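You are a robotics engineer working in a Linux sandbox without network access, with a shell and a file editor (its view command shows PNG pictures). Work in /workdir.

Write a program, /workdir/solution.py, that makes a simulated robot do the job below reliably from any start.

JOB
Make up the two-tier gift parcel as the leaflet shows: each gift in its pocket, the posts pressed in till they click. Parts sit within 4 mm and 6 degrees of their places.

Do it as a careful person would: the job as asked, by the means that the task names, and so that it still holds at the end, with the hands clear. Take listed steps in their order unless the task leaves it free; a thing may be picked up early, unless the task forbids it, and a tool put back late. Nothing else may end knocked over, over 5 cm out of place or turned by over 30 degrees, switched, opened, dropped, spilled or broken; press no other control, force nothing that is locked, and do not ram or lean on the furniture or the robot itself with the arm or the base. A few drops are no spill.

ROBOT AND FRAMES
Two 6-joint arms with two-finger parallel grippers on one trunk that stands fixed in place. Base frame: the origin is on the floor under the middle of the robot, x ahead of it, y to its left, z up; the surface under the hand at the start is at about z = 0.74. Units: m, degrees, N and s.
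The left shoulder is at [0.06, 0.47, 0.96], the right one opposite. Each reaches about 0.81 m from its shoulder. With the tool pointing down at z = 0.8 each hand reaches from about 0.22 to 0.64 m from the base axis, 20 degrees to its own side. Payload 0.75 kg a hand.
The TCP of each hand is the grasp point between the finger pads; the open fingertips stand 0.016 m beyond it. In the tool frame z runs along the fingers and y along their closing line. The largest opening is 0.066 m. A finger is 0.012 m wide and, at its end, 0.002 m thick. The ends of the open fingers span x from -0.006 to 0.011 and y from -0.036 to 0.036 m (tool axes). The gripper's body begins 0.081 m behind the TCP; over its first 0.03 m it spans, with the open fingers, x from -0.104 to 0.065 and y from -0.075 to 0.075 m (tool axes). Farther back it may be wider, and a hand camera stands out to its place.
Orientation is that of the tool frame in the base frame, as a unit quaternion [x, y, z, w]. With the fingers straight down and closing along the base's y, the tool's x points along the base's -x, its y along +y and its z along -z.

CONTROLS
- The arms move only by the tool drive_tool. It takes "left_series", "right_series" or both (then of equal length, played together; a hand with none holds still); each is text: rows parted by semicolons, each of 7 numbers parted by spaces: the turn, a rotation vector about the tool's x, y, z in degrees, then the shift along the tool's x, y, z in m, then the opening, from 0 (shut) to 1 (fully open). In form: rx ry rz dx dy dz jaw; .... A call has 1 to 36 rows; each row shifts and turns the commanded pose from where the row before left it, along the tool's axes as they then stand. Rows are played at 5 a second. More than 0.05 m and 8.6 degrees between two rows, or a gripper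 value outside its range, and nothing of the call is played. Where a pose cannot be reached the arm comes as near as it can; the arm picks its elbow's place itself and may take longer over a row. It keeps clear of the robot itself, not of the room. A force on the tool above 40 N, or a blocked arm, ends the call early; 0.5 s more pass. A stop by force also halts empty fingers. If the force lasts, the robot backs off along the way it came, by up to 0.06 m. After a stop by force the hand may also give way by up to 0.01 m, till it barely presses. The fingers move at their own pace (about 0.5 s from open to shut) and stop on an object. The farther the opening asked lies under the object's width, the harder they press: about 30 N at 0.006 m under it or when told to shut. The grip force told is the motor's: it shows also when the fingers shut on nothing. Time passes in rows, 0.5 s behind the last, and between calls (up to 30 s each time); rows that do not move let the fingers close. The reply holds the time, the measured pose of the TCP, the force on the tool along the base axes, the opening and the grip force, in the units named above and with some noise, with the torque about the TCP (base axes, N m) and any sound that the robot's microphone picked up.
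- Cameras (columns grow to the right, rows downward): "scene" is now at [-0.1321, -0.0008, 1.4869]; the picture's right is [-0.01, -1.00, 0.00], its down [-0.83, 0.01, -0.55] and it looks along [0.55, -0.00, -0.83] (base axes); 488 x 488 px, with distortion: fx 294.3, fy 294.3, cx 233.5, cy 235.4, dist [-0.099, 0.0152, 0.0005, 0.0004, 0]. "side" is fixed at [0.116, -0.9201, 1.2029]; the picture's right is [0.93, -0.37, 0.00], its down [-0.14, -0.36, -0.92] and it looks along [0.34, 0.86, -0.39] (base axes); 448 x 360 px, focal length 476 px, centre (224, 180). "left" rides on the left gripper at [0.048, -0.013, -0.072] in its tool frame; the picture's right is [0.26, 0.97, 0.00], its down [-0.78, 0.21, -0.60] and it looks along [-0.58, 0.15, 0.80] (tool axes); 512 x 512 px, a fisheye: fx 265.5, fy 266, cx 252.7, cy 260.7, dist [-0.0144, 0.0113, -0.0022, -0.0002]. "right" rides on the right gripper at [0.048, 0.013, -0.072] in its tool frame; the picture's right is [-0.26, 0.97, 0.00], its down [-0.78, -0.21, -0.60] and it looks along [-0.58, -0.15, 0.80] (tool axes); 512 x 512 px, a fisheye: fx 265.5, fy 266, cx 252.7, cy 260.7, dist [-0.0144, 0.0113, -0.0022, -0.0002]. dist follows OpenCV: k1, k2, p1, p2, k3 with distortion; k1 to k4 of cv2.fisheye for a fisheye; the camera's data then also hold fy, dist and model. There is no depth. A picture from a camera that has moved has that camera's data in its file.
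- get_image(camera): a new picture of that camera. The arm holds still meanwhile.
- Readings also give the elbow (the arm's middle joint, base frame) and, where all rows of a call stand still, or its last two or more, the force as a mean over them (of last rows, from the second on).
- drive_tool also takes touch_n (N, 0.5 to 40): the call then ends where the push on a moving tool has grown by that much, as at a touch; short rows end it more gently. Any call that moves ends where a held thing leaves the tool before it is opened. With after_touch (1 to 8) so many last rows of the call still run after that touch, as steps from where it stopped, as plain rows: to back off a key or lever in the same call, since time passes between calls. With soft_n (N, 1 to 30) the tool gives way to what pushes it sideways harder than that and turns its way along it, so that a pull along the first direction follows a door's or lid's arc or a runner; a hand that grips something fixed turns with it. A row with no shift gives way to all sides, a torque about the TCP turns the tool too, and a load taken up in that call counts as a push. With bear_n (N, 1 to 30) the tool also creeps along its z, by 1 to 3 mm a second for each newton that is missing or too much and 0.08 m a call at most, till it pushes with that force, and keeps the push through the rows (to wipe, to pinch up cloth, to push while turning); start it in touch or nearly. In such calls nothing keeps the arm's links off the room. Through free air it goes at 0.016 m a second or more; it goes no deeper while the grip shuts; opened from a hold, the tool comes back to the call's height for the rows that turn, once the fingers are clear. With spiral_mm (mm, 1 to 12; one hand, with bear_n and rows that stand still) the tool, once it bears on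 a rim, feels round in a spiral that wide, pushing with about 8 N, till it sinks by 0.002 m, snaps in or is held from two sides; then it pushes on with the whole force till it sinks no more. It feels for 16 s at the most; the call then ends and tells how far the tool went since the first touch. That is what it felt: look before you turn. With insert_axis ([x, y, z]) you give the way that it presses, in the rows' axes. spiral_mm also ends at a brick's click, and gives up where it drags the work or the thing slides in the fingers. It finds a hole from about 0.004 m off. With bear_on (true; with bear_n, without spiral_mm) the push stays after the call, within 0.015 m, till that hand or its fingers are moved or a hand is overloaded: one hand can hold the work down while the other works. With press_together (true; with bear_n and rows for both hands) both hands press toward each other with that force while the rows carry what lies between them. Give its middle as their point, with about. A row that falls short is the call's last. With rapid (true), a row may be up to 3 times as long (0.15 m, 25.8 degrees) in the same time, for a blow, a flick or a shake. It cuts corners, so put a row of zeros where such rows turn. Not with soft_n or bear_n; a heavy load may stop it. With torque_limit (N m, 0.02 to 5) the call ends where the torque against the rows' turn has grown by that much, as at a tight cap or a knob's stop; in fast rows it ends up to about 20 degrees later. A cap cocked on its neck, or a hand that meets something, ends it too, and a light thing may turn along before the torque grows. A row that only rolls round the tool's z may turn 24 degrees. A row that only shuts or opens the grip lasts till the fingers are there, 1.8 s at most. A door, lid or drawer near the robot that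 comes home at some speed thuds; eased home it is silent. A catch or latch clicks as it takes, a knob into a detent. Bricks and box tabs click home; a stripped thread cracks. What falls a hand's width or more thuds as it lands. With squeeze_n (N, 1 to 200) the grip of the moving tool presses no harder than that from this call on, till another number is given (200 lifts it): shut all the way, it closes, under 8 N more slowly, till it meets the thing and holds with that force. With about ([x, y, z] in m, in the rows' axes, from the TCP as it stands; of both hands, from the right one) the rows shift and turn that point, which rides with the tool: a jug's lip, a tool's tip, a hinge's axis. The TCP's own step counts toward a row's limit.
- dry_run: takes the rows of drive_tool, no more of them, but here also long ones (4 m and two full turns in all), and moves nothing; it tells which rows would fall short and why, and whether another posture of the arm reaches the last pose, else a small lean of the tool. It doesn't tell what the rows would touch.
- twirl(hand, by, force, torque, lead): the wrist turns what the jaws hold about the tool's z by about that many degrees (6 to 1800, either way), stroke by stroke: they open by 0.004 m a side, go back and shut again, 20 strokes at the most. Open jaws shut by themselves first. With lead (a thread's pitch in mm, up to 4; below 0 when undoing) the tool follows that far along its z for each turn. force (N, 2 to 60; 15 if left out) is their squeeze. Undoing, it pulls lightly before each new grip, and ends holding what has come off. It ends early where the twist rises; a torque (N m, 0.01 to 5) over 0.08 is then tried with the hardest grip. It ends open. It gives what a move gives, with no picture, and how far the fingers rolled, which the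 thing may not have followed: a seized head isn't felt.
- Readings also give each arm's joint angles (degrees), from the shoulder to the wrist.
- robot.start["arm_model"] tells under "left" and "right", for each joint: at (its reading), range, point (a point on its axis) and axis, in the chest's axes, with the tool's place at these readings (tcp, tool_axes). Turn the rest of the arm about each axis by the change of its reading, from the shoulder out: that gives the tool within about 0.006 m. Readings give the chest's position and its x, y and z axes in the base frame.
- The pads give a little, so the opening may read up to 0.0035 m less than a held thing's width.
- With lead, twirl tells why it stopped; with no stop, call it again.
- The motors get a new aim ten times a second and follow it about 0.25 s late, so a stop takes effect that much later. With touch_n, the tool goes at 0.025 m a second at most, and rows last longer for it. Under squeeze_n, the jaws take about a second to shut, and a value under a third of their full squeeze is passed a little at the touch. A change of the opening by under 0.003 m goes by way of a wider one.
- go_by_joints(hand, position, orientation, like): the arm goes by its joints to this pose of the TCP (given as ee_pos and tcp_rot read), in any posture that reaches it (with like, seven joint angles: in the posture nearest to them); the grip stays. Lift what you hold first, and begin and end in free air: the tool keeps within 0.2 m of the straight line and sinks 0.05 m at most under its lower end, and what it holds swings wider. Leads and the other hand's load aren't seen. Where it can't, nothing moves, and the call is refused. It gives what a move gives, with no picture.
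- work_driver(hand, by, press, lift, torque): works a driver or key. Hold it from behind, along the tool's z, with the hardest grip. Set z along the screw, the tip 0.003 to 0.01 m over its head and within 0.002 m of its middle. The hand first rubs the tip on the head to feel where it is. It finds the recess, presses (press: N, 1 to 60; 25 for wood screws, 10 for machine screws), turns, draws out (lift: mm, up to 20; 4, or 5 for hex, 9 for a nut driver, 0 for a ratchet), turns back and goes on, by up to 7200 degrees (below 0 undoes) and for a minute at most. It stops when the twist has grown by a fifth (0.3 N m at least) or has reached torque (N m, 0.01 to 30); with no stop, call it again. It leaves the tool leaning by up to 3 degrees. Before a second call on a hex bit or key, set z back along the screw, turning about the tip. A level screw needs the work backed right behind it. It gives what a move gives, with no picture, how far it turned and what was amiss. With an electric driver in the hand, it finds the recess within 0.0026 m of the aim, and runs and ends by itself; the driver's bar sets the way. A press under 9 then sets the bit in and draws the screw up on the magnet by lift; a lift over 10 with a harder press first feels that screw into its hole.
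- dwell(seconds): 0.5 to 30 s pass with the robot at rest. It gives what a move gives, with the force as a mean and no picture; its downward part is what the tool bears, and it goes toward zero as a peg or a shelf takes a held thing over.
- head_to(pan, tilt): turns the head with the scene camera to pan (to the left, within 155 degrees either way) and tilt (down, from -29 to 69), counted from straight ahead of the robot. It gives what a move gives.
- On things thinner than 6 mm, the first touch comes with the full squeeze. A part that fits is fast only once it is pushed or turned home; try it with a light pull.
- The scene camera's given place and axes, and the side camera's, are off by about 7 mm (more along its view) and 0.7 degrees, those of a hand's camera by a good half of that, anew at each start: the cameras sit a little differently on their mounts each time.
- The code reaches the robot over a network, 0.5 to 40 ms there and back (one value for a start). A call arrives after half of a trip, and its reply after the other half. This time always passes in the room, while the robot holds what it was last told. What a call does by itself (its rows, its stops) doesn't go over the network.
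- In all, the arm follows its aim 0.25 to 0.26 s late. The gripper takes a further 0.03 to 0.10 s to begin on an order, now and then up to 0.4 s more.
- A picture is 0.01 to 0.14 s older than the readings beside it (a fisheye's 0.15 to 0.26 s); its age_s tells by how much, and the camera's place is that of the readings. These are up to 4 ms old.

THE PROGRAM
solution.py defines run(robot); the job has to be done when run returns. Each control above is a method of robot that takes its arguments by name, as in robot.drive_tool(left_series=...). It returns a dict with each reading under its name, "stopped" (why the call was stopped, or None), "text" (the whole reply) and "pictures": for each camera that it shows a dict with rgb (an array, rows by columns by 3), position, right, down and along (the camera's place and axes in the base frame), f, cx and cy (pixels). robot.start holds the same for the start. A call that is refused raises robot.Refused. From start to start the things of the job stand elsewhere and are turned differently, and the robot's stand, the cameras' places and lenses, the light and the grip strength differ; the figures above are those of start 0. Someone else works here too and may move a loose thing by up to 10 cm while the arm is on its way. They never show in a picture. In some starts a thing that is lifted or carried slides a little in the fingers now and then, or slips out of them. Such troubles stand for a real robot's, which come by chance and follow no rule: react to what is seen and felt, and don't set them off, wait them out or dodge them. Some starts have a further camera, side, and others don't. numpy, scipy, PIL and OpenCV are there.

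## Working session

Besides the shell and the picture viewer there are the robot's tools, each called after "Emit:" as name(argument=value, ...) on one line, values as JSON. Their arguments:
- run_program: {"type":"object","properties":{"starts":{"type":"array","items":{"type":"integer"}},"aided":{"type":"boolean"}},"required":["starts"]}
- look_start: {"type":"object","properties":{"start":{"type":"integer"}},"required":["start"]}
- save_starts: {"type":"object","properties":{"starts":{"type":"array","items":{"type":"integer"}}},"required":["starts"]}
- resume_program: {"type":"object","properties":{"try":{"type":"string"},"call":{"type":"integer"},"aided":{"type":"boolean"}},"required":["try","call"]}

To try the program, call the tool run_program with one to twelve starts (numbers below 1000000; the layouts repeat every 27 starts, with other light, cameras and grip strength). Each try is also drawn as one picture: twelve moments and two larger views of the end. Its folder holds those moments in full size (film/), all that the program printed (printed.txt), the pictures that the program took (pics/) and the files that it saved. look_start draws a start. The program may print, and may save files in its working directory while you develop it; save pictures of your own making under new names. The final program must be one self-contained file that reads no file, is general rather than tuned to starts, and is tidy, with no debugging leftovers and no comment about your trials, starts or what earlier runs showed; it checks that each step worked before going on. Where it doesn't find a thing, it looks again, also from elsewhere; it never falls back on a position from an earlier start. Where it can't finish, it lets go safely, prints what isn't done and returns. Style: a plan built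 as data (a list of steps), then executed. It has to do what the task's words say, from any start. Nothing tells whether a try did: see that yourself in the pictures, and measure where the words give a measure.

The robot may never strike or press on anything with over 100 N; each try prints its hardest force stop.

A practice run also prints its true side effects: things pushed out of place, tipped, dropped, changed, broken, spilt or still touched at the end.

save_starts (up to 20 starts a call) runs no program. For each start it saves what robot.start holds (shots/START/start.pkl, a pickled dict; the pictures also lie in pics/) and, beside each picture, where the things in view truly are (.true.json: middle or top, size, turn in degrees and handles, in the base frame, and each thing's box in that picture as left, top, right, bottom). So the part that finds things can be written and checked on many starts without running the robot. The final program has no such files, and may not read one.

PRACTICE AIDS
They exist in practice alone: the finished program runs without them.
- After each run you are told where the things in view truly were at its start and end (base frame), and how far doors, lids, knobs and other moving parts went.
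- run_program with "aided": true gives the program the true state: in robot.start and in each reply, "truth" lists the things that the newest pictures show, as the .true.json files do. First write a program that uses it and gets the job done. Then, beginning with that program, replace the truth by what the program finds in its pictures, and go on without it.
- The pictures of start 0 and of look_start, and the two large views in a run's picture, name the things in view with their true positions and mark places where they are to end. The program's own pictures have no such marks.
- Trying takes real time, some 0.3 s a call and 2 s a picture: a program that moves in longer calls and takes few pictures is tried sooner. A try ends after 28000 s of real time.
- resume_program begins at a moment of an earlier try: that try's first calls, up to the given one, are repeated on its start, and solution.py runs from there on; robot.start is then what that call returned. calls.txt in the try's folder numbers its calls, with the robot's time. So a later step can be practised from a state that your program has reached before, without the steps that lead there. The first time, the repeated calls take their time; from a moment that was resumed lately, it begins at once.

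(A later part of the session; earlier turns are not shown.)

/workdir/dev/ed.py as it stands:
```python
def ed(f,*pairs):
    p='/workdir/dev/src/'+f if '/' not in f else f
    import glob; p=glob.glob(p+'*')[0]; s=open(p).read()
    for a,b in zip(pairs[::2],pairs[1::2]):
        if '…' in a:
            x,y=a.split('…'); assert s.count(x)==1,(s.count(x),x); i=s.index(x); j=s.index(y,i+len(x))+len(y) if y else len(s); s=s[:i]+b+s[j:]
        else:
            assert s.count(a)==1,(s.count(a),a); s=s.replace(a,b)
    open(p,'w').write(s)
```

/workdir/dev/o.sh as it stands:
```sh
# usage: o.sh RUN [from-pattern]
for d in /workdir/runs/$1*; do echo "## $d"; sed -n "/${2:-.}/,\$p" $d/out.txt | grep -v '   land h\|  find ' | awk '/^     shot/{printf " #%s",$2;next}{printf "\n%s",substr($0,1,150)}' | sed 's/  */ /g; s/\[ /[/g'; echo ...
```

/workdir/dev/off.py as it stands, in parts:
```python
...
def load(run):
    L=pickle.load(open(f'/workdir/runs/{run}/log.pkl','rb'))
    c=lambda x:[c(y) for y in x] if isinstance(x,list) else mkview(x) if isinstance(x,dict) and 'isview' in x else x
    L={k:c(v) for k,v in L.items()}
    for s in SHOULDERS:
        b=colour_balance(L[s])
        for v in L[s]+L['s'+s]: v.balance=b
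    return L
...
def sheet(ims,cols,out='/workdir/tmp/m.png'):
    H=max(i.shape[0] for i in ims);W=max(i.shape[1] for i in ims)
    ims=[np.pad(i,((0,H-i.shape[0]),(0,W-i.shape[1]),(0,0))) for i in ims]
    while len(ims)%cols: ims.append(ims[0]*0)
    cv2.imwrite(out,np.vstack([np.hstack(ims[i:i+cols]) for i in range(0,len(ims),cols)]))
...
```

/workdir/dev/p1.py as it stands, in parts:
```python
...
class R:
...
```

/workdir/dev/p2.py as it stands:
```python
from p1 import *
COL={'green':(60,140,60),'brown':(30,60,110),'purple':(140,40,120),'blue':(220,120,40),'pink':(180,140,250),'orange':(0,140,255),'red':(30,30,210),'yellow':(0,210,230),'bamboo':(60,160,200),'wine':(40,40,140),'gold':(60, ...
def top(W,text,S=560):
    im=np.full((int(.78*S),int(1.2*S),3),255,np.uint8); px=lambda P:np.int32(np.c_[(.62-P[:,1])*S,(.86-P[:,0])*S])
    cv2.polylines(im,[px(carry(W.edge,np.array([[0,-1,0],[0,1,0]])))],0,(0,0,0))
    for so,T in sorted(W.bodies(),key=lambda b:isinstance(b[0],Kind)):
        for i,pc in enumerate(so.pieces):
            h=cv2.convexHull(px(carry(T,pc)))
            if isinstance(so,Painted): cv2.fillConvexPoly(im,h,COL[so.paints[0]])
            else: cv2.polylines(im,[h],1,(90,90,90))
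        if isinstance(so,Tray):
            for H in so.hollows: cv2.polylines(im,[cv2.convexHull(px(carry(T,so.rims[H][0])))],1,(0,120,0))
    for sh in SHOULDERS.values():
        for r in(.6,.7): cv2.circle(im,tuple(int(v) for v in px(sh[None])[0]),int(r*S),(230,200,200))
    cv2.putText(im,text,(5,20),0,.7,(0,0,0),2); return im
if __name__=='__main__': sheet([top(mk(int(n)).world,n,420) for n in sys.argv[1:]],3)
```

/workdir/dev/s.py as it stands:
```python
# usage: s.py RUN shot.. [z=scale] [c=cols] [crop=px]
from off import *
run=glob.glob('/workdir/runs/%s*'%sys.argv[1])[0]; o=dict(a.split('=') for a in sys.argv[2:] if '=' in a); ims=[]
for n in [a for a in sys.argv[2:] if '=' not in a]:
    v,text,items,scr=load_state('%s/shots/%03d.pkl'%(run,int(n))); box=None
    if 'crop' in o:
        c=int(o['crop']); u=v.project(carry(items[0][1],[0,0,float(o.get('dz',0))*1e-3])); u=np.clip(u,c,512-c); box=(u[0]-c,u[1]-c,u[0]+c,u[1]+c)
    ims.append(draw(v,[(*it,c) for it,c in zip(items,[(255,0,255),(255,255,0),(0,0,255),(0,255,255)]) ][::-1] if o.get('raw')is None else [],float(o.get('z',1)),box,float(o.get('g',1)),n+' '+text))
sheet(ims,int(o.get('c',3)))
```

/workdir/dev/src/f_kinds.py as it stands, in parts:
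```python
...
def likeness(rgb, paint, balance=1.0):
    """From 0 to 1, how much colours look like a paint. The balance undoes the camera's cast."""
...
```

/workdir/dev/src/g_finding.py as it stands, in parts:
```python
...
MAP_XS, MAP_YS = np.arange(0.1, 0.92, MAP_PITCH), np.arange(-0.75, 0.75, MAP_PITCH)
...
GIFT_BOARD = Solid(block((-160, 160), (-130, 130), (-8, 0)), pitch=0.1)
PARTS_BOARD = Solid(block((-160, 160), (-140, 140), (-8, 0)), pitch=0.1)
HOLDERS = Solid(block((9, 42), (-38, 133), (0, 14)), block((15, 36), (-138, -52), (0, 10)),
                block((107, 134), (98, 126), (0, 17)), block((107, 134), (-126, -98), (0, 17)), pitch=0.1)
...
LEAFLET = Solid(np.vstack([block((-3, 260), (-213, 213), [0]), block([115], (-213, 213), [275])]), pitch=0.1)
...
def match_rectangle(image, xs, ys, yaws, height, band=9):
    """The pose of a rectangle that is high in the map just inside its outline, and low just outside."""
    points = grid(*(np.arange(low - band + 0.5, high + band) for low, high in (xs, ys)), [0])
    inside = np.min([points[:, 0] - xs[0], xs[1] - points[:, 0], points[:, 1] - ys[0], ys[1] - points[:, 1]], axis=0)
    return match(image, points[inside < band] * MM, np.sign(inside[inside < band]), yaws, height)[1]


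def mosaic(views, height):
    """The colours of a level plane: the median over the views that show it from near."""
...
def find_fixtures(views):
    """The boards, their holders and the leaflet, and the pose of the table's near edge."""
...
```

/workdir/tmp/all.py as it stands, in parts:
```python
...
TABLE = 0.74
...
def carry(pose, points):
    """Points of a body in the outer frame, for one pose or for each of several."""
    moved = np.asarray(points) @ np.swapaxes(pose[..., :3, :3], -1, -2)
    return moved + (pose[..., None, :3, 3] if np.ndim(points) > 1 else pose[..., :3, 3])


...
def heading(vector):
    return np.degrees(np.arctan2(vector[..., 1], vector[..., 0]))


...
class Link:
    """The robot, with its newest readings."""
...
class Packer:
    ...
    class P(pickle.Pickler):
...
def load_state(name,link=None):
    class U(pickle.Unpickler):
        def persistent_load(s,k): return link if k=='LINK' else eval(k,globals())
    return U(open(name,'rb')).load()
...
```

Emit:
run_program(starts=[83,90,92,93])

```text
start 83: the program ran to its end; ended at 1796 s after 975 calls; force stops 0; side effects: none; picture: runs/036_start83/film.png
truly, at the start (base frame, m): large rattan tray middle [0.487, -0.112, 0.756], turned -161.0 degrees; tea carton middle [0.421, 0.088, 0.786], turned -76.0 degrees; coffee carton middle [0.367, 0.426, 0.778], turned 1.0 degrees; date carton middle [0.359, 0.183, 0.786], turned -144.0 degrees; small jam jar middle [0.442, 0.181, 0.776], turned -74.0 degrees; small honey jar middle [0.567, 0.394, 0.762], turned 7.0 degrees; small jam jar middle [0.492, 0.38, 0.768], turned 53.0 degrees; small honey jar middle [0.601, 0.085, 0.776], turned -88.0 degrees; small rattan tray middle [0.394, -0.455, 0.764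], turned 88.0 degrees; sweet carton middle [0.511, 0.193, 0.775], turned -33.0 degrees; sweet carton middle [0.428, 0.306, 0.775], turned -48.0 degrees; sweet carton middle [0.485, 0.255, 0.775], turned -79.0 degrees; sweet carton middle [0.583, 0.154, 0.775], turned -74.0 degrees; sweet carton middle [0.675, 0.062, 0.767], turned -123.0 degrees; greeting sign middle [0.507, -0.495, 0.771], turned -90.0 degrees; rattan arch middle [0.602, -0.4, 0.8], turned -90.0 degrees
truly, at the end (base frame, m): large rattan tray middle [0.446, -0.054, 0.756], turned -164.0 degrees; tea carton middle [0.52, -0.069, 0.784], turned -164.0 degrees; coffee carton middle [0.455, -0.087, 0.784], turned -164.0 degrees; date carton middle [0.393, -0.106, 0.784], turned -164.0 degrees; small jam jar middle [0.404, -0.017, 0.774], turned -74.0 degrees; small honey jar middle [0.347, -0.033, 0.774], turned -57.0 degrees; small jam jar middle [0.52, 0.015, 0.774], turned 53.0 degrees; small honey jar middle [0.461, 0.001, 0.774], turned -87.0 degrees; small rattan tray middle [0.456, -0.087, 0.86], turned -164.0 degrees; sweet carton middle [0.534, -0.078, 0.877], turned -164.0 degrees; sweet carton middle [0.496, -0.087, 0.877], turned -74.0 degrees; sweet carton middle [0.46, -0.098, 0.877], turned -163.0 degrees; sweet carton middle [0.424, -0.109, 0.877], turned 16.0 degrees; sweet carton middle [0.675, 0.062, 0.767], turned -123.0 degrees; greeting sign middle [0.507, -0.495, 0.771], turned -90.0 degrees; rattan arch middle [0.602, -0.4, 0.8], turned -90.0 degrees

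start 90: the program ran to its end; ended at 1859 s after 1067 calls; force stops 0; side effects: none; picture: runs/036_start90/film.png
truly, at the start (base frame, m): large rattan tray middle [0.482, -0.095, 0.756], turned -90.0 degrees; tea carton middle [0.703, 0.205, 0.778], turned 165.0 degrees; coffee carton middle [0.331, 0.017, 0.778], turned -6.0 degrees; date carton middle [0.552, 0.417, 0.778], turned 94.0 degrees; small jam jar middle [0.464, 0.445, 0.768], turned 134.0 degrees; small honey jar middle [0.426, 0.299, 0.776], turned -97.0 degrees; small jam jar middle [0.604, 0.082, 0.776], turned -29.0 degrees; small honey jar middle [0.622, -0.012, 0.768], turned -106.0 degrees; small rattan tray middle [0.383, -0.393, 0.764], turned -91.0 degrees; sweet carton middle [0.668, 0.377, 0.754], turned 56.0 degrees; sweet carton middle [0.592, 0.192, 0.775], turned 129.0 degrees; sweet carton middle [0.366, 0.22, 0.775], turned 142.0 degrees; sweet carton middle [0.331, 0.081, 0.775], turned -50.0 degrees; sweet carton middle [0.614, 0.265, 0.775], turned 66.0 degrees; greeting sign middle [0.502, -0.49, 0.771], turned -91.0 degrees; rattan arch middle [0.598, -0.397, 0.8], turned -91.0 degrees
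truly, at the end (base frame, m): large rattan tray middle [0.458, -0.075, 0.756], turned -150.0 degrees; tea carton middle [0.534, -0.073, 0.784], turned -150.0 degrees; coffee carton middle [0.475, -0.104, 0.784], turned 30.0 degrees; date carton middle [0.418, -0.139, 0.784], turned 30.0 degrees; small jam jar middle [0.514, 0.011, 0.774], turned 78.0 degrees; small honey jar middle [0.357, -0.079, 0.774], turned -110.0 degrees; small jam jar middle [0.409, -0.049, 0.774], turned -17.0 degrees; small honey jar middle [0.462, -0.019, 0.774], turned -26.0 degrees; small rattan tray middle [0.474, -0.105, 0.86], turned -150.0 degrees; sweet carton middle [0.67, 0.38, 0.754], turned -121.0 degrees; sweet carton middle [0.448, -0.135, 0.877], turned -151.0 degrees; sweet carton middle [0.48, -0.115, 0.877], turned 30.0 degrees; sweet carton middle [0.513, -0.096, 0.877], turned -60.0 degrees; sweet carton middle [0.547, -0.077, 0.877], turned -60.0 degrees; greeting sign middle [0.502, -0.49, 0.771], turned -91.0 degrees; rattan arch middle [0.598, -0.397, 0.8], turned -91.0 degrees

start 92: the program ran to its end; ended at 681 s after 304 calls; force stops 0; side effects: none; picture: runs/036_start92/film.png
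truly, at the start (base frame, m): large rattan tray middle [0.489, -0.001, 0.756], turned -10.0 degrees; tea carton middle [0.479, 0.509, 0.778], turned 165.0 degrees; coffee carton middle [0.392, 0.518, 0.778], turned 1.0 degrees; date carton middle [0.704, 0.423, 0.757], turned 91.0 degrees; small jam jar middle [0.394, 0.349, 0.776], turned 88.0 degrees; small honey jar middle [0.553, 0.234, 0.776], turned -176.0 degrees; small jam jar middle [0.7, 0.291, 0.768], turned -124.0 degrees; small honey jar middle [0.481, 0.17, 0.776], turned -144.0 degrees; small rattan tray middle [0.387, -0.3, 0.764], turned -90.0 degrees; sweet carton middle [0.384, 0.411, 0.775], turned -17.0 degrees; sweet carton middle [0.605, 0.18, 0.775], turned 69.0 degrees; sweet carton middle [0.673, 0.494, 0.767], turned 112.0 degrees; sweet carton middle [0.449, 0.287, 0.775], turned -72.0 degrees; sweet carton middle [0.608, 0.243, 0.775], turned -123.0 degrees; greeting sign middle [0.507, -0.395, 0.771], turned -90.0 degrees; rattan arch middle [0.602, -0.3, 0.8], turned -90.0 degrees
truly, at the end (base frame, m): large rattan tray middle [0.388, -0.001, 0.756], turned -90.0 degrees; tea carton middle [0.479, 0.509, 0.778], turned 165.0 degrees; coffee carton middle [0.534, 0.314, 0.786], turned 62.0 degrees; date carton middle [0.423, -0.068, 0.784], turned 90.0 degrees; small jam jar middle [0.394, 0.349, 0.776], turned 88.0 degrees; small honey jar middle [0.554, 0.234, 0.776], turned -176.0 degrees; small jam jar middle [0.7, 0.291, 0.768], turned -124.0 degrees; small honey jar middle [0.472, 0.218, 0.776], turned -134.0 degrees; small rattan tray middle [0.387, -0.3, 0.764], turned -90.0 degrees; sweet carton middle [0.384, 0.411, 0.775], turned -17.0 degrees; sweet carton middle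 [0.605, 0.18, 0.775], turned 69.0 degrees; sweet carton middle [0.673, 0.494, 0.767], turned 112.0 degrees; sweet carton middle [0.45, 0.287, 0.775], turned -72.0 degrees; sweet carton middle [0.608, 0.243, 0.775], turned -123.0 degrees; greeting sign middle [0.507, -0.395, 0.771], turned -90.0 degrees; rattan arch middle [0.602, -0.3, 0.8], turned -90.0 degrees

start 93: the program ran to its end; ended at 1450 s after 861 calls; force stops 0; side effects: none; picture: runs/036_start93/film.png
truly, at the start (base frame, m): large rattan tray middle [0.549, 0.094, 0.756], turned 170.0 degrees; tea carton middle [0.471, 0.262, 0.786], turned -162.0 degrees; coffee carton middle [0.564, 0.338, 0.786], turned 158.0 degrees; date carton middle [0.685, 0.254, 0.786], turned -177.0 degrees; small jam jar middle [0.398, 0.425, 0.776], turned -163.0 degrees; small honey jar middle [0.669, 0.553, 0.768], turned -58.0 degrees; small jam jar middle [0.349, 0.103, 0.768], turned -176.0 degrees; small honey jar middle [0.591, 0.427, 0.776], turned 33.0 degrees; small rattan tray middle [0.435, -0.227, 0.764], turned -111.0 degrees; sweet carton middle [0.451, 0.538, 0.767], turned -113.0 degrees; sweet carton middle [0.559, 0.568, 0.767], turned 164.0 degrees; sweet carton middle [0.725, 0.417, 0.767], turned -131.0 degrees; sweet carton middle [0.358, 0.026, 0.767], turned -12.0 degrees; sweet carton middle [0.393, 0.531, 0.767], turned -56.0 degrees; greeting sign middle [0.557, -0.345, 0.771], turned -90.0 degrees; rattan arch middle [0.652, -0.25, 0.8], turned -90.0 degrees
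truly, at the end (base frame, m): large rattan tray middle [0.474, 0.025, 0.756], turned 179.0 degrees; tea carton middle [0.539, -0.011, 0.784], turned 178.0 degrees; coffee carton middle [0.473, -0.01, 0.784], turned 179.0 degrees; date carton middle [0.408, -0.01, 0.784], turned 180.0 degrees; small jam jar middle [0.446, 0.073, 0.774], turned 134.0 degrees; small honey jar middle [0.386, 0.073, 0.774], turned -99.0 degrees; small jam jar middle [0.566, 0.072, 0.774], turned 175.0 degrees; small honey jar middle [0.506, 0.072, 0.774], turned -14.0 degrees; small rattan tray middle [0.474, -0.01, 0.86], turned 179.0 degrees; sweet carton middle [0.398, -0.021, 0.877], turned -180.0 degrees; sweet carton middle [0.435, -0.022, 0.877], turned -1.0 degrees; sweet carton middle [0.474, -0.022, 0.877], turned -90.0 degrees; sweet carton middle [0.512, -0.022, 0.877], turned 179.0 degrees; sweet carton middle [0.551, -0.024, 0.877], turned -91.0 degrees; greeting sign middle [0.475, 0.021, 0.873], turned 179.0 degrees; rattan arch middle [0.475, -0.01, 0.902], turned 179.0 degrees
```

```bash
cd /workdir/dev; python3 q.py 036
```

```text
## 036_start83 18 rms 1.05 (sign 0.62 l4) (blue 0.43 l44) (honey 0.53 l89) |78SITElar:R[0,0] |98tea:R[36,36] 0.3 |124cof:L[54,54] 
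   <in hand 1 0.67 [-3.8 0.7 5.3 0. 4.2 -0.1] w 53.9 loose #13> |124cof:R[42,42] <at grasp [3.1 1.7 24.8 0.9 -1.3 0.1] F 5.4> 
  !! Could not put the cartons in the back row: the fingers missed the coffee carton.
 (blue 0.33 l108) |190cof:R[42,42] <at grasp [3.3 2. 27.2 1.4 -1.6 0. ] F 4.2> 
  !! Could not put the cartons in the back row: the fingers missed the coffee carton.
 
  !! ASTRAY [0.1 -1. 1.8 -0.1 -0.7 0.3]
 |228cof:R[48,48] <at grasp [2.6 1.4 11.3 0.4 -0.9 0.2] F 5.5> 
   <in hand 1 0.16 [-0.6 -2. -0.1 -1.1 -0.1 -2.2] w 32.9 #89> 
   <refit coffee 1 0.60 [10. -2.2 -0.6 0.9 -0.3 15. ] loose #90> |228cof:R[6,6] 
   <in hand 1 0.05 [0.3 -0.2 0.5 -0. -0. -0.1] w 32.4 #92> -0.1 |277dat:R[48,48] 
   <in hand 1 0.09 [0.2 0. 0.1 -0. -0. 0. ] w 32.5 #101> 0.5 |311jam:L[24,24] 0.2 |336hon:L[25,24] 0.9 |360jam:L[18,18] 0.8 |395hon:L[37,54] 
   <in hand 1 0.19 [-2.2 -0.1 -0. 0.1 0.5 -0.1] w 42.8 #122> 0.2 |430pos:R[24,24] * 1.0 |459pos:R[18,18] 
   <in hand 1 0.00 [0. -0. 0. 0. 0. 0.] w 12.4 #140> * -0.2 |489pos:R[6,6] * 0.4 |522pos:R[0,0] * p0.3 
   <refit large tray 4 0.14 [0.4 0.2 -0.3 0. -0.1 -0. ] #166> |570sma:R[0,0] ppp0.9 |610blu:L[54,54] 0.4 |636pin:L[0,0] |636pin:R[36,36] 1.3 |680ora:L[0,0] |680ora:R[30,30] ppppp22.3 ppppp20.4 
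   <in hand 3 0.67 [2.9 0. 4.6 0.5 -6.5 0.3] w 26.9 loose 287 438 [0.1 -0.2 0.1] [-0.2 -1. -0. ] [0.1 0.1 0.4] #216> 3.2 |793pin:L[24,24] 
   <refit pink sweet 1 0.84 [-0.9 -1. -4.1 -1. 1. -1.3] loose #220> |793pin:R[30,30] -2.8 
  !! Could not put the sweets in the small tray: no way is found to bring the blue sweet carton to its place.
 
  !! Could not put the sweets in the small tray: no way is found to bring the blue sweet carton to its place.
 
  !! Could not put the sweets in the small tray: no way is found to bring the blue sweet carton to its place.
 
  !! Could not put the sweets in the small tray: no way is found to bring the blue sweet carton to its place.
 
   <refit blue sweet 3 0.10 [-2.2 2.2 -0.3 -0.2 -0.2 -0.4] #270> (blue 0.64 l47) CP 975 end t 1796.4 cpu 187 21:37:56
## 036_start90 18 rms 0.80 (honey 0.49 l4) 
  !! Could not find the parts: a date carton is not found.
 (blue 0.68 l90) |109SITElar:R[6,6] |109-hon:R[42,42] |109SITElar:R[6,6] <at grasp [-1.6 -1.7 -3.4 -0.3 0.4 -0.1] F 4.5> |149tea:L[36,36] 
  !! ASTRAY [-0.1 -1.3 2. 0.4 -1.2 -0.6]
 |149tea:L[48,48] 0.4 |201cof:R[6,6] 
   <in hand 1 0.12 [0.1 -0.3 1. -0.1 -0.1 -0. ] w 33.0 #55> -0.3 |237dat:L[1,0] 
   <in hand 1 0.52 [-0.5 0.6 11.4 -0.1 1.2 0.2] w 32.7 loose #64> 
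   <refit date 1 0.79 [-5.1 -3.8 -3.1 -5.4 8.3 -0.5] loose #65> |237dat:R[51,60] 
   <refit date 1 0.79 [5.9 4.5 4.1 5.4 -8.7 0.7] loose #66> <at grasp [-11. 1.8 -5.6 -1.9 2.6 2.6] F 3.7> |237dat:R[12,12] -0.7 |317jam:L[18,18] 0.1 |342hon:L[18,18] 0.5 |374jam:L[30,30] 0.7 |405hon:L[18,18] 0.5 |429pos:R[24,24] 
  !! ASTRAY [0.2 -0.5 1.8 -0.1 -0.6 0.3]
 * 1.8 |462pos:R[24,24] * -1.0 |499pos:R[0,0] * 1.0 |537pos:R[0,0] ppppp12.8 ppppp12.9 * 0.6 |670sma:R[0,0] -0.6 |710blu:L[6,6] 
   <refit blue sweet 1 0.00 [-0.1 0.1 1.7 -0. -0. -0. ] #160> 
  !! Could not put the sweets in the small tray: the blue sweet carton has moved.
 
   <refit blue sweet 2 0.00 [-0.1 -0.3 1.7 -0. -0. 0.1] #172> 
   <refit blue sweet 6 0.00 [0. 0. 1.6 1.2 1.2 0. ] #174> 
  !! Could not find the parts: a blue sweet carton is not found.
 
  !! ASTRAY [-0. 1. -1.8 -0.1 0.9 -0.2]
 (blue 0.63 l91) 
  !! Could not put the sweets in the small tray: no way is found to bring the blue sweet carton to its place.
 |812blu:L[0,0] |812blu:R[22,24] 0.5 |861pin:R[11,12] 0.3 |893ora:L[12,12] |893ora:R[6,6] 3.7 |944pin:L[42,42] |944pin:R[12,12] 0.3 |997blu:L[30,30] 
  !! ASTRAY [0.2 0.8 -2.2 -0.4 1.1 0.8]
 
  !! Could not put the sweets in the small tray: stopped in row 8 (left hand): the held thing left the tool; the commanded pose is now the measured one.
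 
  !! Could not put the sweets in the small tray: no way is found to bring the blue sweet carton to its place.
 CP 1067 end t 1858.6 cpu 186 21:38:14
## 036_start92 18 rms 0.93 (date 0.77 l92) (coffee 0.41 l103) |71SITElar:L[6,6] |71-hon:L[1,0] |71SITElar:L[6,6] <at grasp [-0.1 -0.4 -2.9 0.1 0. -0.4] F 9.1> |110dat:L[22,24] <at grasp [-2.6 0.5 -5. 0.3 0.9 0.4] F 1.4> |110dat:L[30,60] 0.5 |162cof:L[11,24] 
   <refit coffee 1 0.18 [0.9 0.3 -0.3 0.3 -0.2 -0.6] #23> 
  !! Could not put the cartons in the back row: the coffee carton has moved.
 |195cof:L[11,24] 
   <refit coffee 1 0.16 [0.6 0.2 -0.3 -0.1 -0.2 -0.6] #63> 
  !! Could not put the cartons in the back row: the coffee carton has moved.
 |228cof:L[3,12] 
   <refit coffee 1 0.15 [3.1 -1.5 1. 1. 1.6 2.7] #103> 
  !! Could not put the cartons in the back row: the coffee carton did not stay where it was put.
 
   <refit coffee 4 0.21 [1.5 -1.4 -6.1 19.4 -5.4 4.8] loose #141> |271cof:L[40,30] 
   <refit coffee 1 0.15 [0.3 -0.5 0.1 0.2 0.4 -0.6] #143> 
  !! Could not put the cartons in the back row: the coffee carton has moved.
 
   <refit coffee 3 0.09 [-0.4 -0.1 0.1 0.2 1. 0.6] #181> CP 304 end t 681.1 cpu 106 21:25:22
## 036_start93 18 rms 0.88 (sign 0.72 l4) |70SITElar:L[12,12] |70-jam:L[1,0] |70SITElar:L[12,12] |70-pin:L[0,0] |70SITElar:L[12,12] |132tea:L[48,48] 0.4 |157cof:L[24,24] -0.1 |183dat:L[24,24] -0.5 |209jam:L[18,18] p0.7 |241hon:L[7,6] 2.8 |271jam:L[5,6] 1.2 |306hon:L[12,12] 2.9 |336pos:R[48,48] 
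   <in hand 1 0.17 [-0.2 1.1 0.2 -0.1 -0.1 0.1] w 12.4 #43> * 0.8 |372pos:R[36,36] * 1.6 |410pos:R[0,0] * 0.5 |442pos:R[1,0] * ppppp0.3 |511sma:R[18,18] 
   <refit large tray 2 0.00 [0.6 -0. -1.2 0. 0. -0. ] #94> 
  !! contents [np.True_, np.True_, np.True_, np.True_]
 -1.4 |545blu:L[48,48] 
  !! ASTRAY [0.1 1.8 -3.8 1. 1.8 -1.8]
 -2.0 |579pin:L[40,42] 1.9 |609ora:L[31,30] 0.1 |637pin:L[23,24] 3.2 |662blu:L[12,12] 
  !! ASTRAY [-0. -0.8 2.1 -0.3 -0.9 -0.1]
 1.7 |687sig:R[30,30] 1.3 
  !! Could not set the arch in its holes: no way is found to bring the arch to its place.
 
  !! Could not set the arch in its holes: no way is found to bring the arch to its place.
 
  !! Could not set the arch in its holes: no way is found to bring the arch to its place.
 |808arc:R[48,48] 1.0 CP 861 end t 1449.6 cpu 99 21:33:17
```

```bash
cd /workdir/dev; grep "find coffee" ../runs/036_start92/out.txt | head -5; python3 s.py 036_start92 23 103 141 crop=110 z=2 c=3; cp ../tmp/m.png ../tmp/m1.png; python3 s.py 036_start90 160 172 174 crop=110 z=2 c=3; python3 -c "
import cv2,numpy as np
cv2.imwrite('/workdir/tmp/m.png',np.vstack([cv2.imread('/workdir/tmp/m1.png'),cv2.imread('/workdir/tmp/m.png')]))"
```

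```text
  find coffee carton 0.42 [386.1 522.8 779.4] lean 77 
  find coffee carton 0.39 [388.8 519.9 782.4] lean 106 
  find coffee carton 0.32 [387.7 520.2 776.5] lean 6 
  find coffee carton 0.04 [ 607.  -717.   768.3] lean 88 
  find coffee carton 0.41 [391.5 520.7 778.5] lean 103 +
```

View /workdir/tmp/m.png

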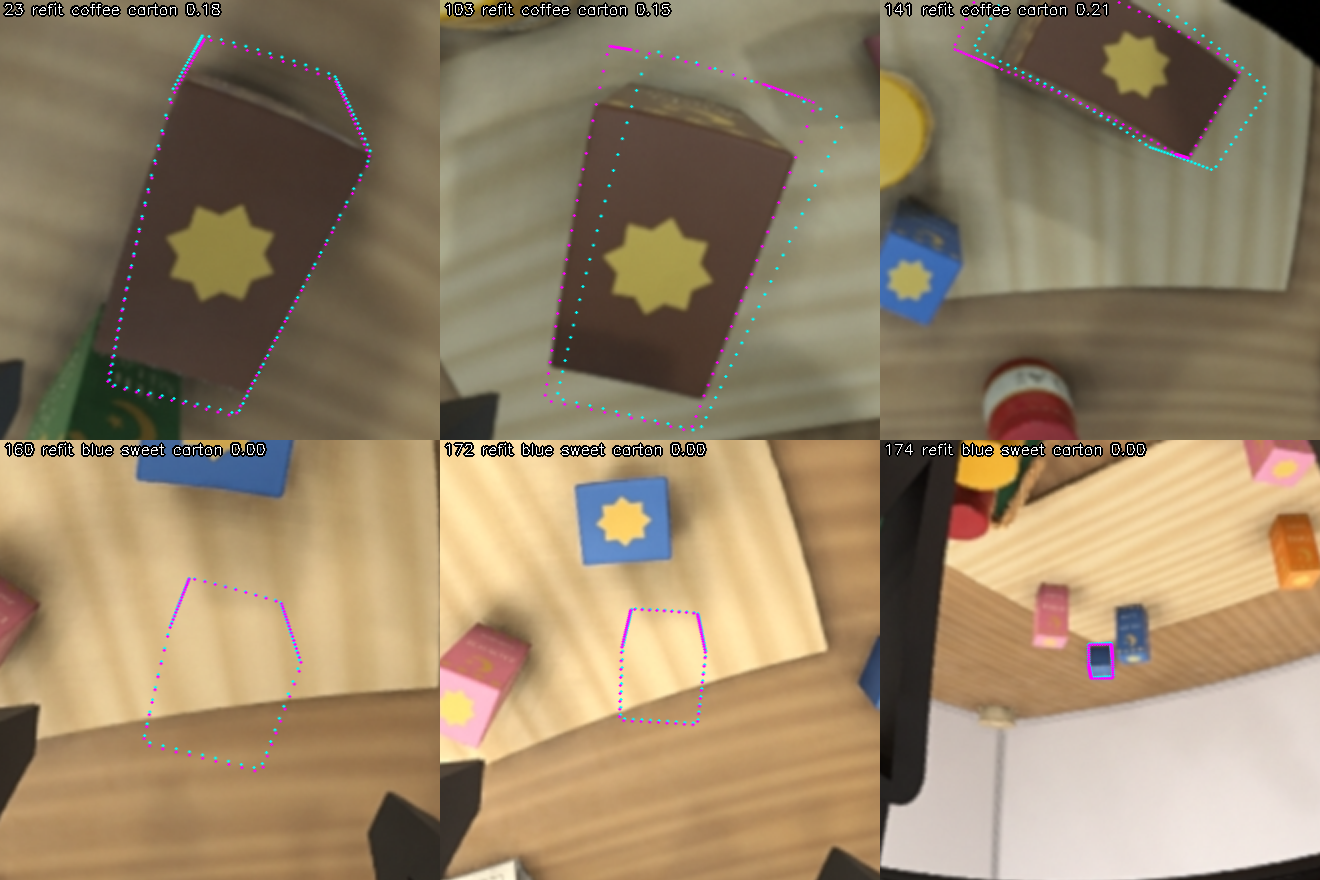

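```bash
cd /workdir/dev; awk '/CP 109 set/{exit} {print}' ../runs/036_start90/out.txt | grep "blue\|date\|CP" | sed 's/  */ /g' | cut -c1-110; sh o.sh 036_start90 "CP 710 blue" | head -4; ls ../runs/036_start90/*.pkl ../runs/036_start92/*.pkl; cat w4.sh; cat w4.py
```

```text
== CP 0 find the parts t 0.0 cpu 2 21:17:07
 find blue sweet carton 0.58 [611.4 266.1 773.9] lean 0 +
 find blue sweet carton 0.18 [579.6 274.9 831. ] lean 14 
 find blue sweet carton 0.11 [579.9 274.7 828.4] lean 16 
Could not find the parts: a date carton is not found.
== CP 83 find the parts t 220.0 cpu 44 21:20:16
 refit blue sweet carton 3 0.68 [ 0.5 0.2 -0.6 -0.2 0.1 -0.3] 
 find date carton 0.74 [549.9 417.8 776.6] lean 1 +
 find blue sweet carton 0.44 [665.6 377.9 752.4] lean 90 
 find blue sweet carton 0.43 [665.6 377.9 752.3] lean 91 
 find blue sweet carton 0.24 [580.5 249.1 832. ] lean 148 
 find blue sweet carton 0.68 [665.6 377.9 752.4] lean 90 +
## /workdir/runs/036_start90

== CP 710 blue sweet carton t 1133.4 cpu 98 21:30:21
 FILL blue sweet carton left cost 7.0 w28 (612 266 l0 y66) tilt 6 (340 18 l0 y60) tilt 6 
../runs/036_start90/survey_1037.pkl
../runs/036_start90/survey_1067.pkl
../runs/036_start90/survey_109.pkl
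../runs/036_start90/survey_72.pkl
../runs/036_start90/survey_743.pkl
../runs/036_start90/survey_782.pkl
../runs/036_start90/survey_812.pkl
../runs/036_start92/survey_195.pkl
../runs/036_start92/survey_228.pkl
../runs/036_start92/survey_271.pkl
../runs/036_start92/survey_304.pkl
../runs/036_start92/survey_71.pkl
rm -f ../tmp/f_*.png; python3 w4.py c27 c29 c39 c40 > /tmp/a & python3 w4.py c46 c50 c52 c53; wait; cat /tmp/a
python3 -c "
import cv2,glob,numpy as np
F=glob.glob('/workdir/tmp/f_*.png'); print(len(F)); F and cv2.imwrite('/workdir/tmp/m.png',np.vstack([cv2.imread(f) for f in F[:5]]))"
from off import *
ALL=[TEA,COFFEE,DATES,JAM,JAM,HONEY,HONEY,BLUE,BLUE,PINK,PINK,ORANGE]+[POST]*4+[SIGN,ARCH]
import off as O
for r in sys.argv[1:] or sorted(glob.glob('/workdir/runs/c??')):
    r=r[-3:]; L=load(r); V=L['left']+L['sleft']+L['right']+L['sright']; t0=time.time()
    W=World(); W.parts=[Part(k,T) for k,T in zip((LARGE_TRAY,SMALL_TRAY),L['trays'])]; W.fixtures,W.edge=find_fixtures(V)
    R=[]; O.trace=lambda *a:R.append(a)
    K=list(ALL); W.seek(K,V,.45); k1=[k.name for k in K]
    if K: W.seek(K,V,.3)
    o=[]
    for p in W.parts[2:]:
        t=min(L['truth'],key=lambda t:norm(p.pose[:2,3]-t['centre'][:2])); e=(p.pose[:3,3]-t['centre'])*1e3
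        if p.kind not in(POST,ARCH) and (norm(e)>3.5 or abs(lean(p.pose)-t['tilt'])>4): o.append('%s/%s %s t%.0f/%d'%(p.kind.name,t['name'],e.round(),lean(p.pose),t['tilt']))
    print(r,'%.0fs'%(time.time()-t0),'miss',k1,[k.name for k in K],o)
    print('   low',[(a[1][:6],a[2]) for a in R if a[-1]=='+'][-6:],'rej',[(a[1][:6],a[2]) for a in R if a[-1]!='+' and min(norm(a[3]/1e3-p.pose[:3,3]) for p in W.parts)>.02][:5])
    save_state(W,f'/workdir/runs/{r}/world.pkl')
    for t in L['truth']:
        d=min(norm(p.pose[:2,3]-t['centre'][:2]) for p in W.parts)
        if d>.007 and ('carton' in t['name'] or 'jar' in t['name'] or 'sign' in t['name']):
            k=COFFEE if 'coffee' in t['name'] else SIGN if 'sign' in t['name'] else BLUE
            ims=[]
            for v in best_views(V,k,tpose(t),W.screens(),3):
                u=np.clip(v.project(tpose(t)[:3,3]),60,450).astype(int); box=(u[0]-60,u[1]-60,u[0]+60,u[1]+60)
                w=copy.copy(v); w.rgb=np.dstack([v.painted(k.paints[0],True)]+[v.painted(k.paints[0])]*2)
                ims+=[draw(v,[(p.kind,p.pose) for p in W.parts[2:]],1.6,box,1.2,r),draw(w,[],1.6,box)]
            sheet(ims,6,f'/workdir/tmp/f_{r}_{t["centre"][0]}.png')
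```

```bash
cd /workdir/dev; awk '/CP 710 blue/,/CP 812 blue/' ../runs/036_start90/out.txt | grep "blue\|CP.*find" | sed 's/  */ /g' | cut -c1-110; cat > p3.py <<'EOF'
from p2 import *
V=load_state('/workdir/runs/036_start90/survey_72.pkl'); p=load_state('/workdir/runs/036_start90/cp/109.pkl',Link(R(0))); W=p.world
print(len(V)); F,E=find_fixtures(V)
for k in GIFT_BOARD,PARTS_BOARD,LEAFLET: print(F[k][:3,3],heading(F[k][:3,0]),W.fixtures[k][:3,3])
for n in 743,782,812: print(n,*[ (F[k][:2,3],heading(F[k][:3,0]).round().item()) for F in [find_fixtures(load_state('/workdir/runs/036_start90/survey_%d.pkl'%n))[0]] for k in(GIFT_BOARD,PARTS_BOARD,LEAFLET)])
sheet([np.uint8(mosaic(load_state('/workdir/runs/036_start90/survey_%d.pkl'%n),TABLE))[::-1,::-1,::-1] for n in(72,743)],2)
EOF
python3 p3.py
```

```text
== CP 710 blue sweet carton t 1133.4 cpu 98 21:30:21
 FILL blue sweet carton left cost 7.0 w28 (612 266 l0 y66) tilt 6 (340 18 l0 y60) tilt 6 
 refit blue sweet carton 1 0.00 [-0.1 0.1 1.7 -0. -0. -0. ] 
Could not put the sweets in the small tray: the blue sweet carton has moved.
== CP 717 find the parts t 1159.9 cpu 106 21:30:40
 refit blue sweet carton 2 0.00 [-0.1 -0.3 1.7 -0. -0. 0.1] 
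 refit blue sweet carton 6 0.00 [0. 0. 1.6 1.2 1.2 0. ] 
 find blue sweet carton 0.64 [553.2 275.8 774.3] lean 1 +
 find blue sweet carton 0.25 [556.5 268.8 828.8] lean 0 
 find blue sweet carton 0.06 [542. 278.4 827.7] lean 6 
Could not find the parts: a blue sweet carton is not found.
== CP 754 find the parts t 1245.0 cpu 116 21:31:32
 refit blue sweet carton 6 0.65 [ 0.1 0.5 -1. 0.4 0.8 0.2] 
 find blue sweet carton 0.63 [666.1 378. 751.7] lean 91 +
== CP 782 blue sweet carton t 1304.5 cpu 124 21:32:12
Could not put the sweets in the small tray: no way is found to bring the blue sweet carton to its place.
== CP 786 find the parts t 1326.5 cpu 133 21:32:29
 refit blue sweet carton 5 0.67 [-0.3 0.3 0.3 -0. 0. -0.3] 
 refit blue sweet carton 4 0.56 [-1.5 0.3 1.2 2. 0.7 0.8] 
== CP 812 blue sweet carton t 1388.6 cpu 140 21:33:09
30
[0.48 0.2  0.75] 0.0 [0.48 0.21 0.75]
[ 0.48 -0.39  0.75] -1.5000000000000002 [ 0.48 -0.4   0.75]
[0.47 0.53 0.74] 1.5000000000000002 [ 0.71 -0.1   0.74]
743 (array([0.48, 0.21]), 0.0) (array([ 0.48, -0.39]), -2.0) (array([0.46, 0.53]), 2.0)
782 (array([0.48, 0.21]), 0.0) (array([ 0.48, -0.39]), -2.0) (array([ 0.5 , -0.07]), -2.0)
812 (array([0.48, 0.21]), 0.0) (array([ 0.48, -0.39]), -2.0) (array([ 0.51, -0.05]), -4.0)
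```

View /workdir/tmp/m.png

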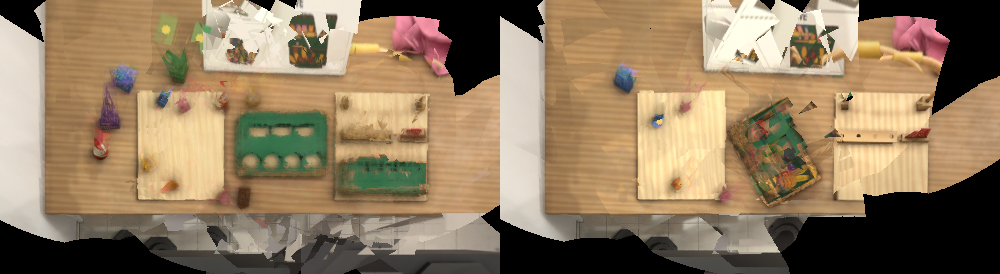

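```bash
cd /workdir/dev; cat > p3.py <<'EOF'
from p2 import *
ims=[]
for d in sorted(glob.glob('/workdir/runs/03[4-9]*')):
    for f in sorted(glob.glob(d+'/survey_*'),key=lambda f:int(f.split('_')[-1][:-4]))[::3]:
        V=load_state(f); F,E=find_fixtures(V); g=F[GIFT_BOARD]
        print(f[14:-4],(g[:2,3]*1e3).round(),round(heading(g[:3,0])),*[ '%s %d'%(((T-g)[:2,3]*1e3).round(),heading(T[:3,0])) for T in(F[PARTS_BOARD],F[LEAFLET],E)])
        if 'start90' in f:
            c=mosaic(V,TABLE); ims.append(np.uint8(np.dstack([likeness(c,'paper')]*2+[likeness(c,'wood')])*255)[::-1,::-1])
sheet(ims,3)
EOF
python3 p3.py
```

```text
034_start14/survey_71 [478. 306.] 0 [  -9. -606.] 1 [ 225. -324.] 12 [-204.  -42.] 0
034_start7/survey_71 [484. 309.] 0 [   3. -603.] 0 [ 252. -315.] -12 [-204.  -45.] 0
034_start7/survey_786 [484. 312.] 0 [   3. -606.] 0 [ 228. -321.] 1 [-201. -564.] 1
034_start7/survey_888 [484. 312.] 0 [   3. -606.] 0 [ 228. -321.] 1 [-201.  -48.] 0
035_start54/survey_72 [490. 303.] 0 [ -15. -609.] 3 [ 231. -312.] -1 [-204.  -39.] 0
035_start54/survey_769 [490. 306.] 0 [ -15. -612.] 3 [ 231. -318.] -1 [-204. -558.] 0
035_start54/survey_859 [490. 306.] 0 [ -15. -612.] 3 [ 228. -318.] -1 [-204.  -45.] 0
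035_start54/survey_967 [490. 303.] 0 [ -18. -612.] 3 [ 231. -315.] -1 [-204.  -39.] 0
035_start67/survey_72 [478. 306.] 0 [   3. -594.] -1 [ 228. -300.] -3 [-201.  -45.] 0
036_start83/survey_71 [484. 204.] 0 [  -3. -609.] 0 [ 219. -333.] 3 [-204. -504.] 0
036_start83/survey_879 [484. 207.] 0 [  -6. -612.] 0 [ 222. -360.] 1 [-204.  -45.] 0
036_start83/survey_969 [484. 207.] 0 [  -3. -612.] 0 [ 219. -333.] 1 [-201.  -48.] 0
036_start90/survey_72 [478. 204.] 0 [  -3. -597.] -1 [-12. 330.] 1 [-201.  -36.] 0
036_start90/survey_782 [478. 207.] 0 [  -3. -600.] -1 [  24. -276.] -1 [-201.  -36.] 0
036_start90/survey_1067 [478. 207.] 0 [  -3. -603.] 0 [ 225. -276.] -3 [-204.  -45.] 0
036_start92/survey_71 [475. 294.] 2 [   3. -594.] 0 [ 228. -363.] -12 [-198.  -36.] 0
036_start92/survey_271 [475. 294.] 2 [   3. -594.] 0 [ 234. -339.] -12 [-198.  -36.] 0
036_start93/survey_70 [529. 360.] 0 [   6. -603.] 0 [ 225. -318.] -4 [-207.  -63.] 0
036_start93/survey_808 [529. 360.] 0 [   6. -606.] 0 [ 225. -318.] -3 [-207.  -63.] 0
```

View /workdir/tmp/m.png

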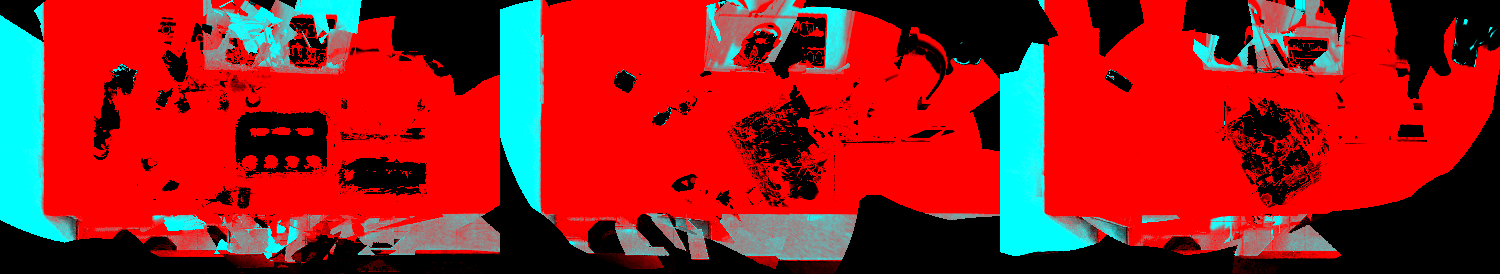

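```bash
cd /workdir/dev; cat > e1.py <<'EOF'
from ed import ed
ed('g_','''    wood, paper = likeness(colours, "wood")…TABLE, band=15)
    return''','''    tint, seen = (1 - colours.min(-1) / (colours.max(-1) + 1)) * likeness(colours, "wood"), colours.any(-1)
    bare = np.clip(5 * tint / np.median(tint[tint > 0.1]) - 3.2, -1, 1) * seen
    x, y, _ = (gift_board + parts_board)[:3, 3] / 2
    behind = np.outer(MAP_XS > x + 0.185, abs(MAP_YS - y) < 0.32)
    leaflet = match_rectangle(np.where(behind, -bare, -1), (0, 400), (-210, 210), yaws, TABLE, band=21)
    edge = match_rectangle(bare * (abs(MAP_XS - x + 0.23) < 0.07)[:, None], (0, 400), (-450, 450), yaws[12:-12], TABLE, band=15)
    return''')
ed('f_','''    "paper": [((-190, 190), (-0.1, 0.15), (0.45, 1.1), 1)],
''','')
EOF
python3 e1.py; cat > p3.py <<'EOF'
from p2 import *
ims=[]
S=[(f[14:-4],lambda f=f:load_state(f)) for d in sorted(glob.glob('/workdir/runs/03[4-9]*')) for f in sorted(glob.glob(d+'/survey_*'),key=lambda f:int(f.split('_')[-1][:-4]))[:1]]
S+=[(r[-3:],lambda r=r:(lambda L:L['left']+L['sleft']+L['right']+L['sright'])(load(r[-3:]))) for r in sorted(glob.glob('/workdir/runs/c??'))]
for n,f in S:
        V=f(); F,E=find_fixtures(V); g=F[GIFT_BOARD]
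        print(n,(g[:2,3]*1e3).round(),round(heading(g[:3,0])),*[ '%s %.1f'%(((T-g)[:2,3]*1e3).round(),heading(T[:3,0])) for T in(F[LEAFLET],E)])
        im=np.uint8(mosaic(V,TABLE))[...,::-1].copy(); px=lambda P:np.int32(np.c_[(P[:,1]-MAP_YS[0])/.003+.5,(P[:,0]-MAP_XS[0])/.003+.5])
        for k,T in F.items(): cv2.polylines(im,[cv2.convexHull(px(carry(T,k.corners)))],1,(255,0,255)) if k is not HOLDERS else 0
        cv2.polylines(im,[px(carry(E,np.array([[0,-1,0],[0,1,0]])))],0,(255,0,0)); ims.append(im[::-1,::-1][:230,40:420])
sheet(ims,4)
EOF
python3 p3.py
```

```text
034_start14/survey_71 [478. 306.] 0 [ 222. -324.] 12.0 [-201. -399.] 0.0
034_start7/survey_71 [484. 309.] 0 [ 228. -312.] 0.8 [-204.  -45.] 0.8
035_start54/survey_72 [490. 303.] 0 [ 225. -312.] -0.8 [-204.  -42.] 0.0
035_start67/survey_72 [478. 306.] 0 [ 225. -303.] -3.0 [-201.  -45.] 0.0
036_start83/survey_71 [484. 204.] 0 [ 219. -333.] 2.3 [-204. -504.] -0.8
036_start90/survey_72 [478. 204.] 0 [ 222. -273.] -2.3 [-201.  -39.] 0.0
036_start92/survey_71 [475. 294.] 2 [ 225. -363.] -12.0 [-198.  -33.] 0.0
036_start93/survey_70 [529. 360.] 0 [ 222. -318.] -3.7 [-207.  -63.] 0.8
c27 [478. 306.] 0 [ 231. -312.] -0.8 [-198.  -45.] 0.0
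c29 [481. 210.] 0 [ 219. -330.] 2.3 [-201.  -45.] 0.0
c39 [532. 354.] 0 [ 219. -318.] -4.5 [-204.  -60.] 0.0
c40 [481. 306.] 0 [ 225. -303.] -3.0 [-201.  -42.] -0.8
c46 [481. 303.] 0 [ 219. -306.] 2.3 [-201.  -42.] 0.0
c50 [481. 255.] 0 [ 225. -291.] 2.3 [-204.  -45.] 0.8
c52 [430. 204.] 0 [ 228. -369.] -5.2 [-198.  -39.] 0.0
c53 [433. 204.] 0 [ 213. -306.] 0.8 [-201.  -39.] 0.0
```

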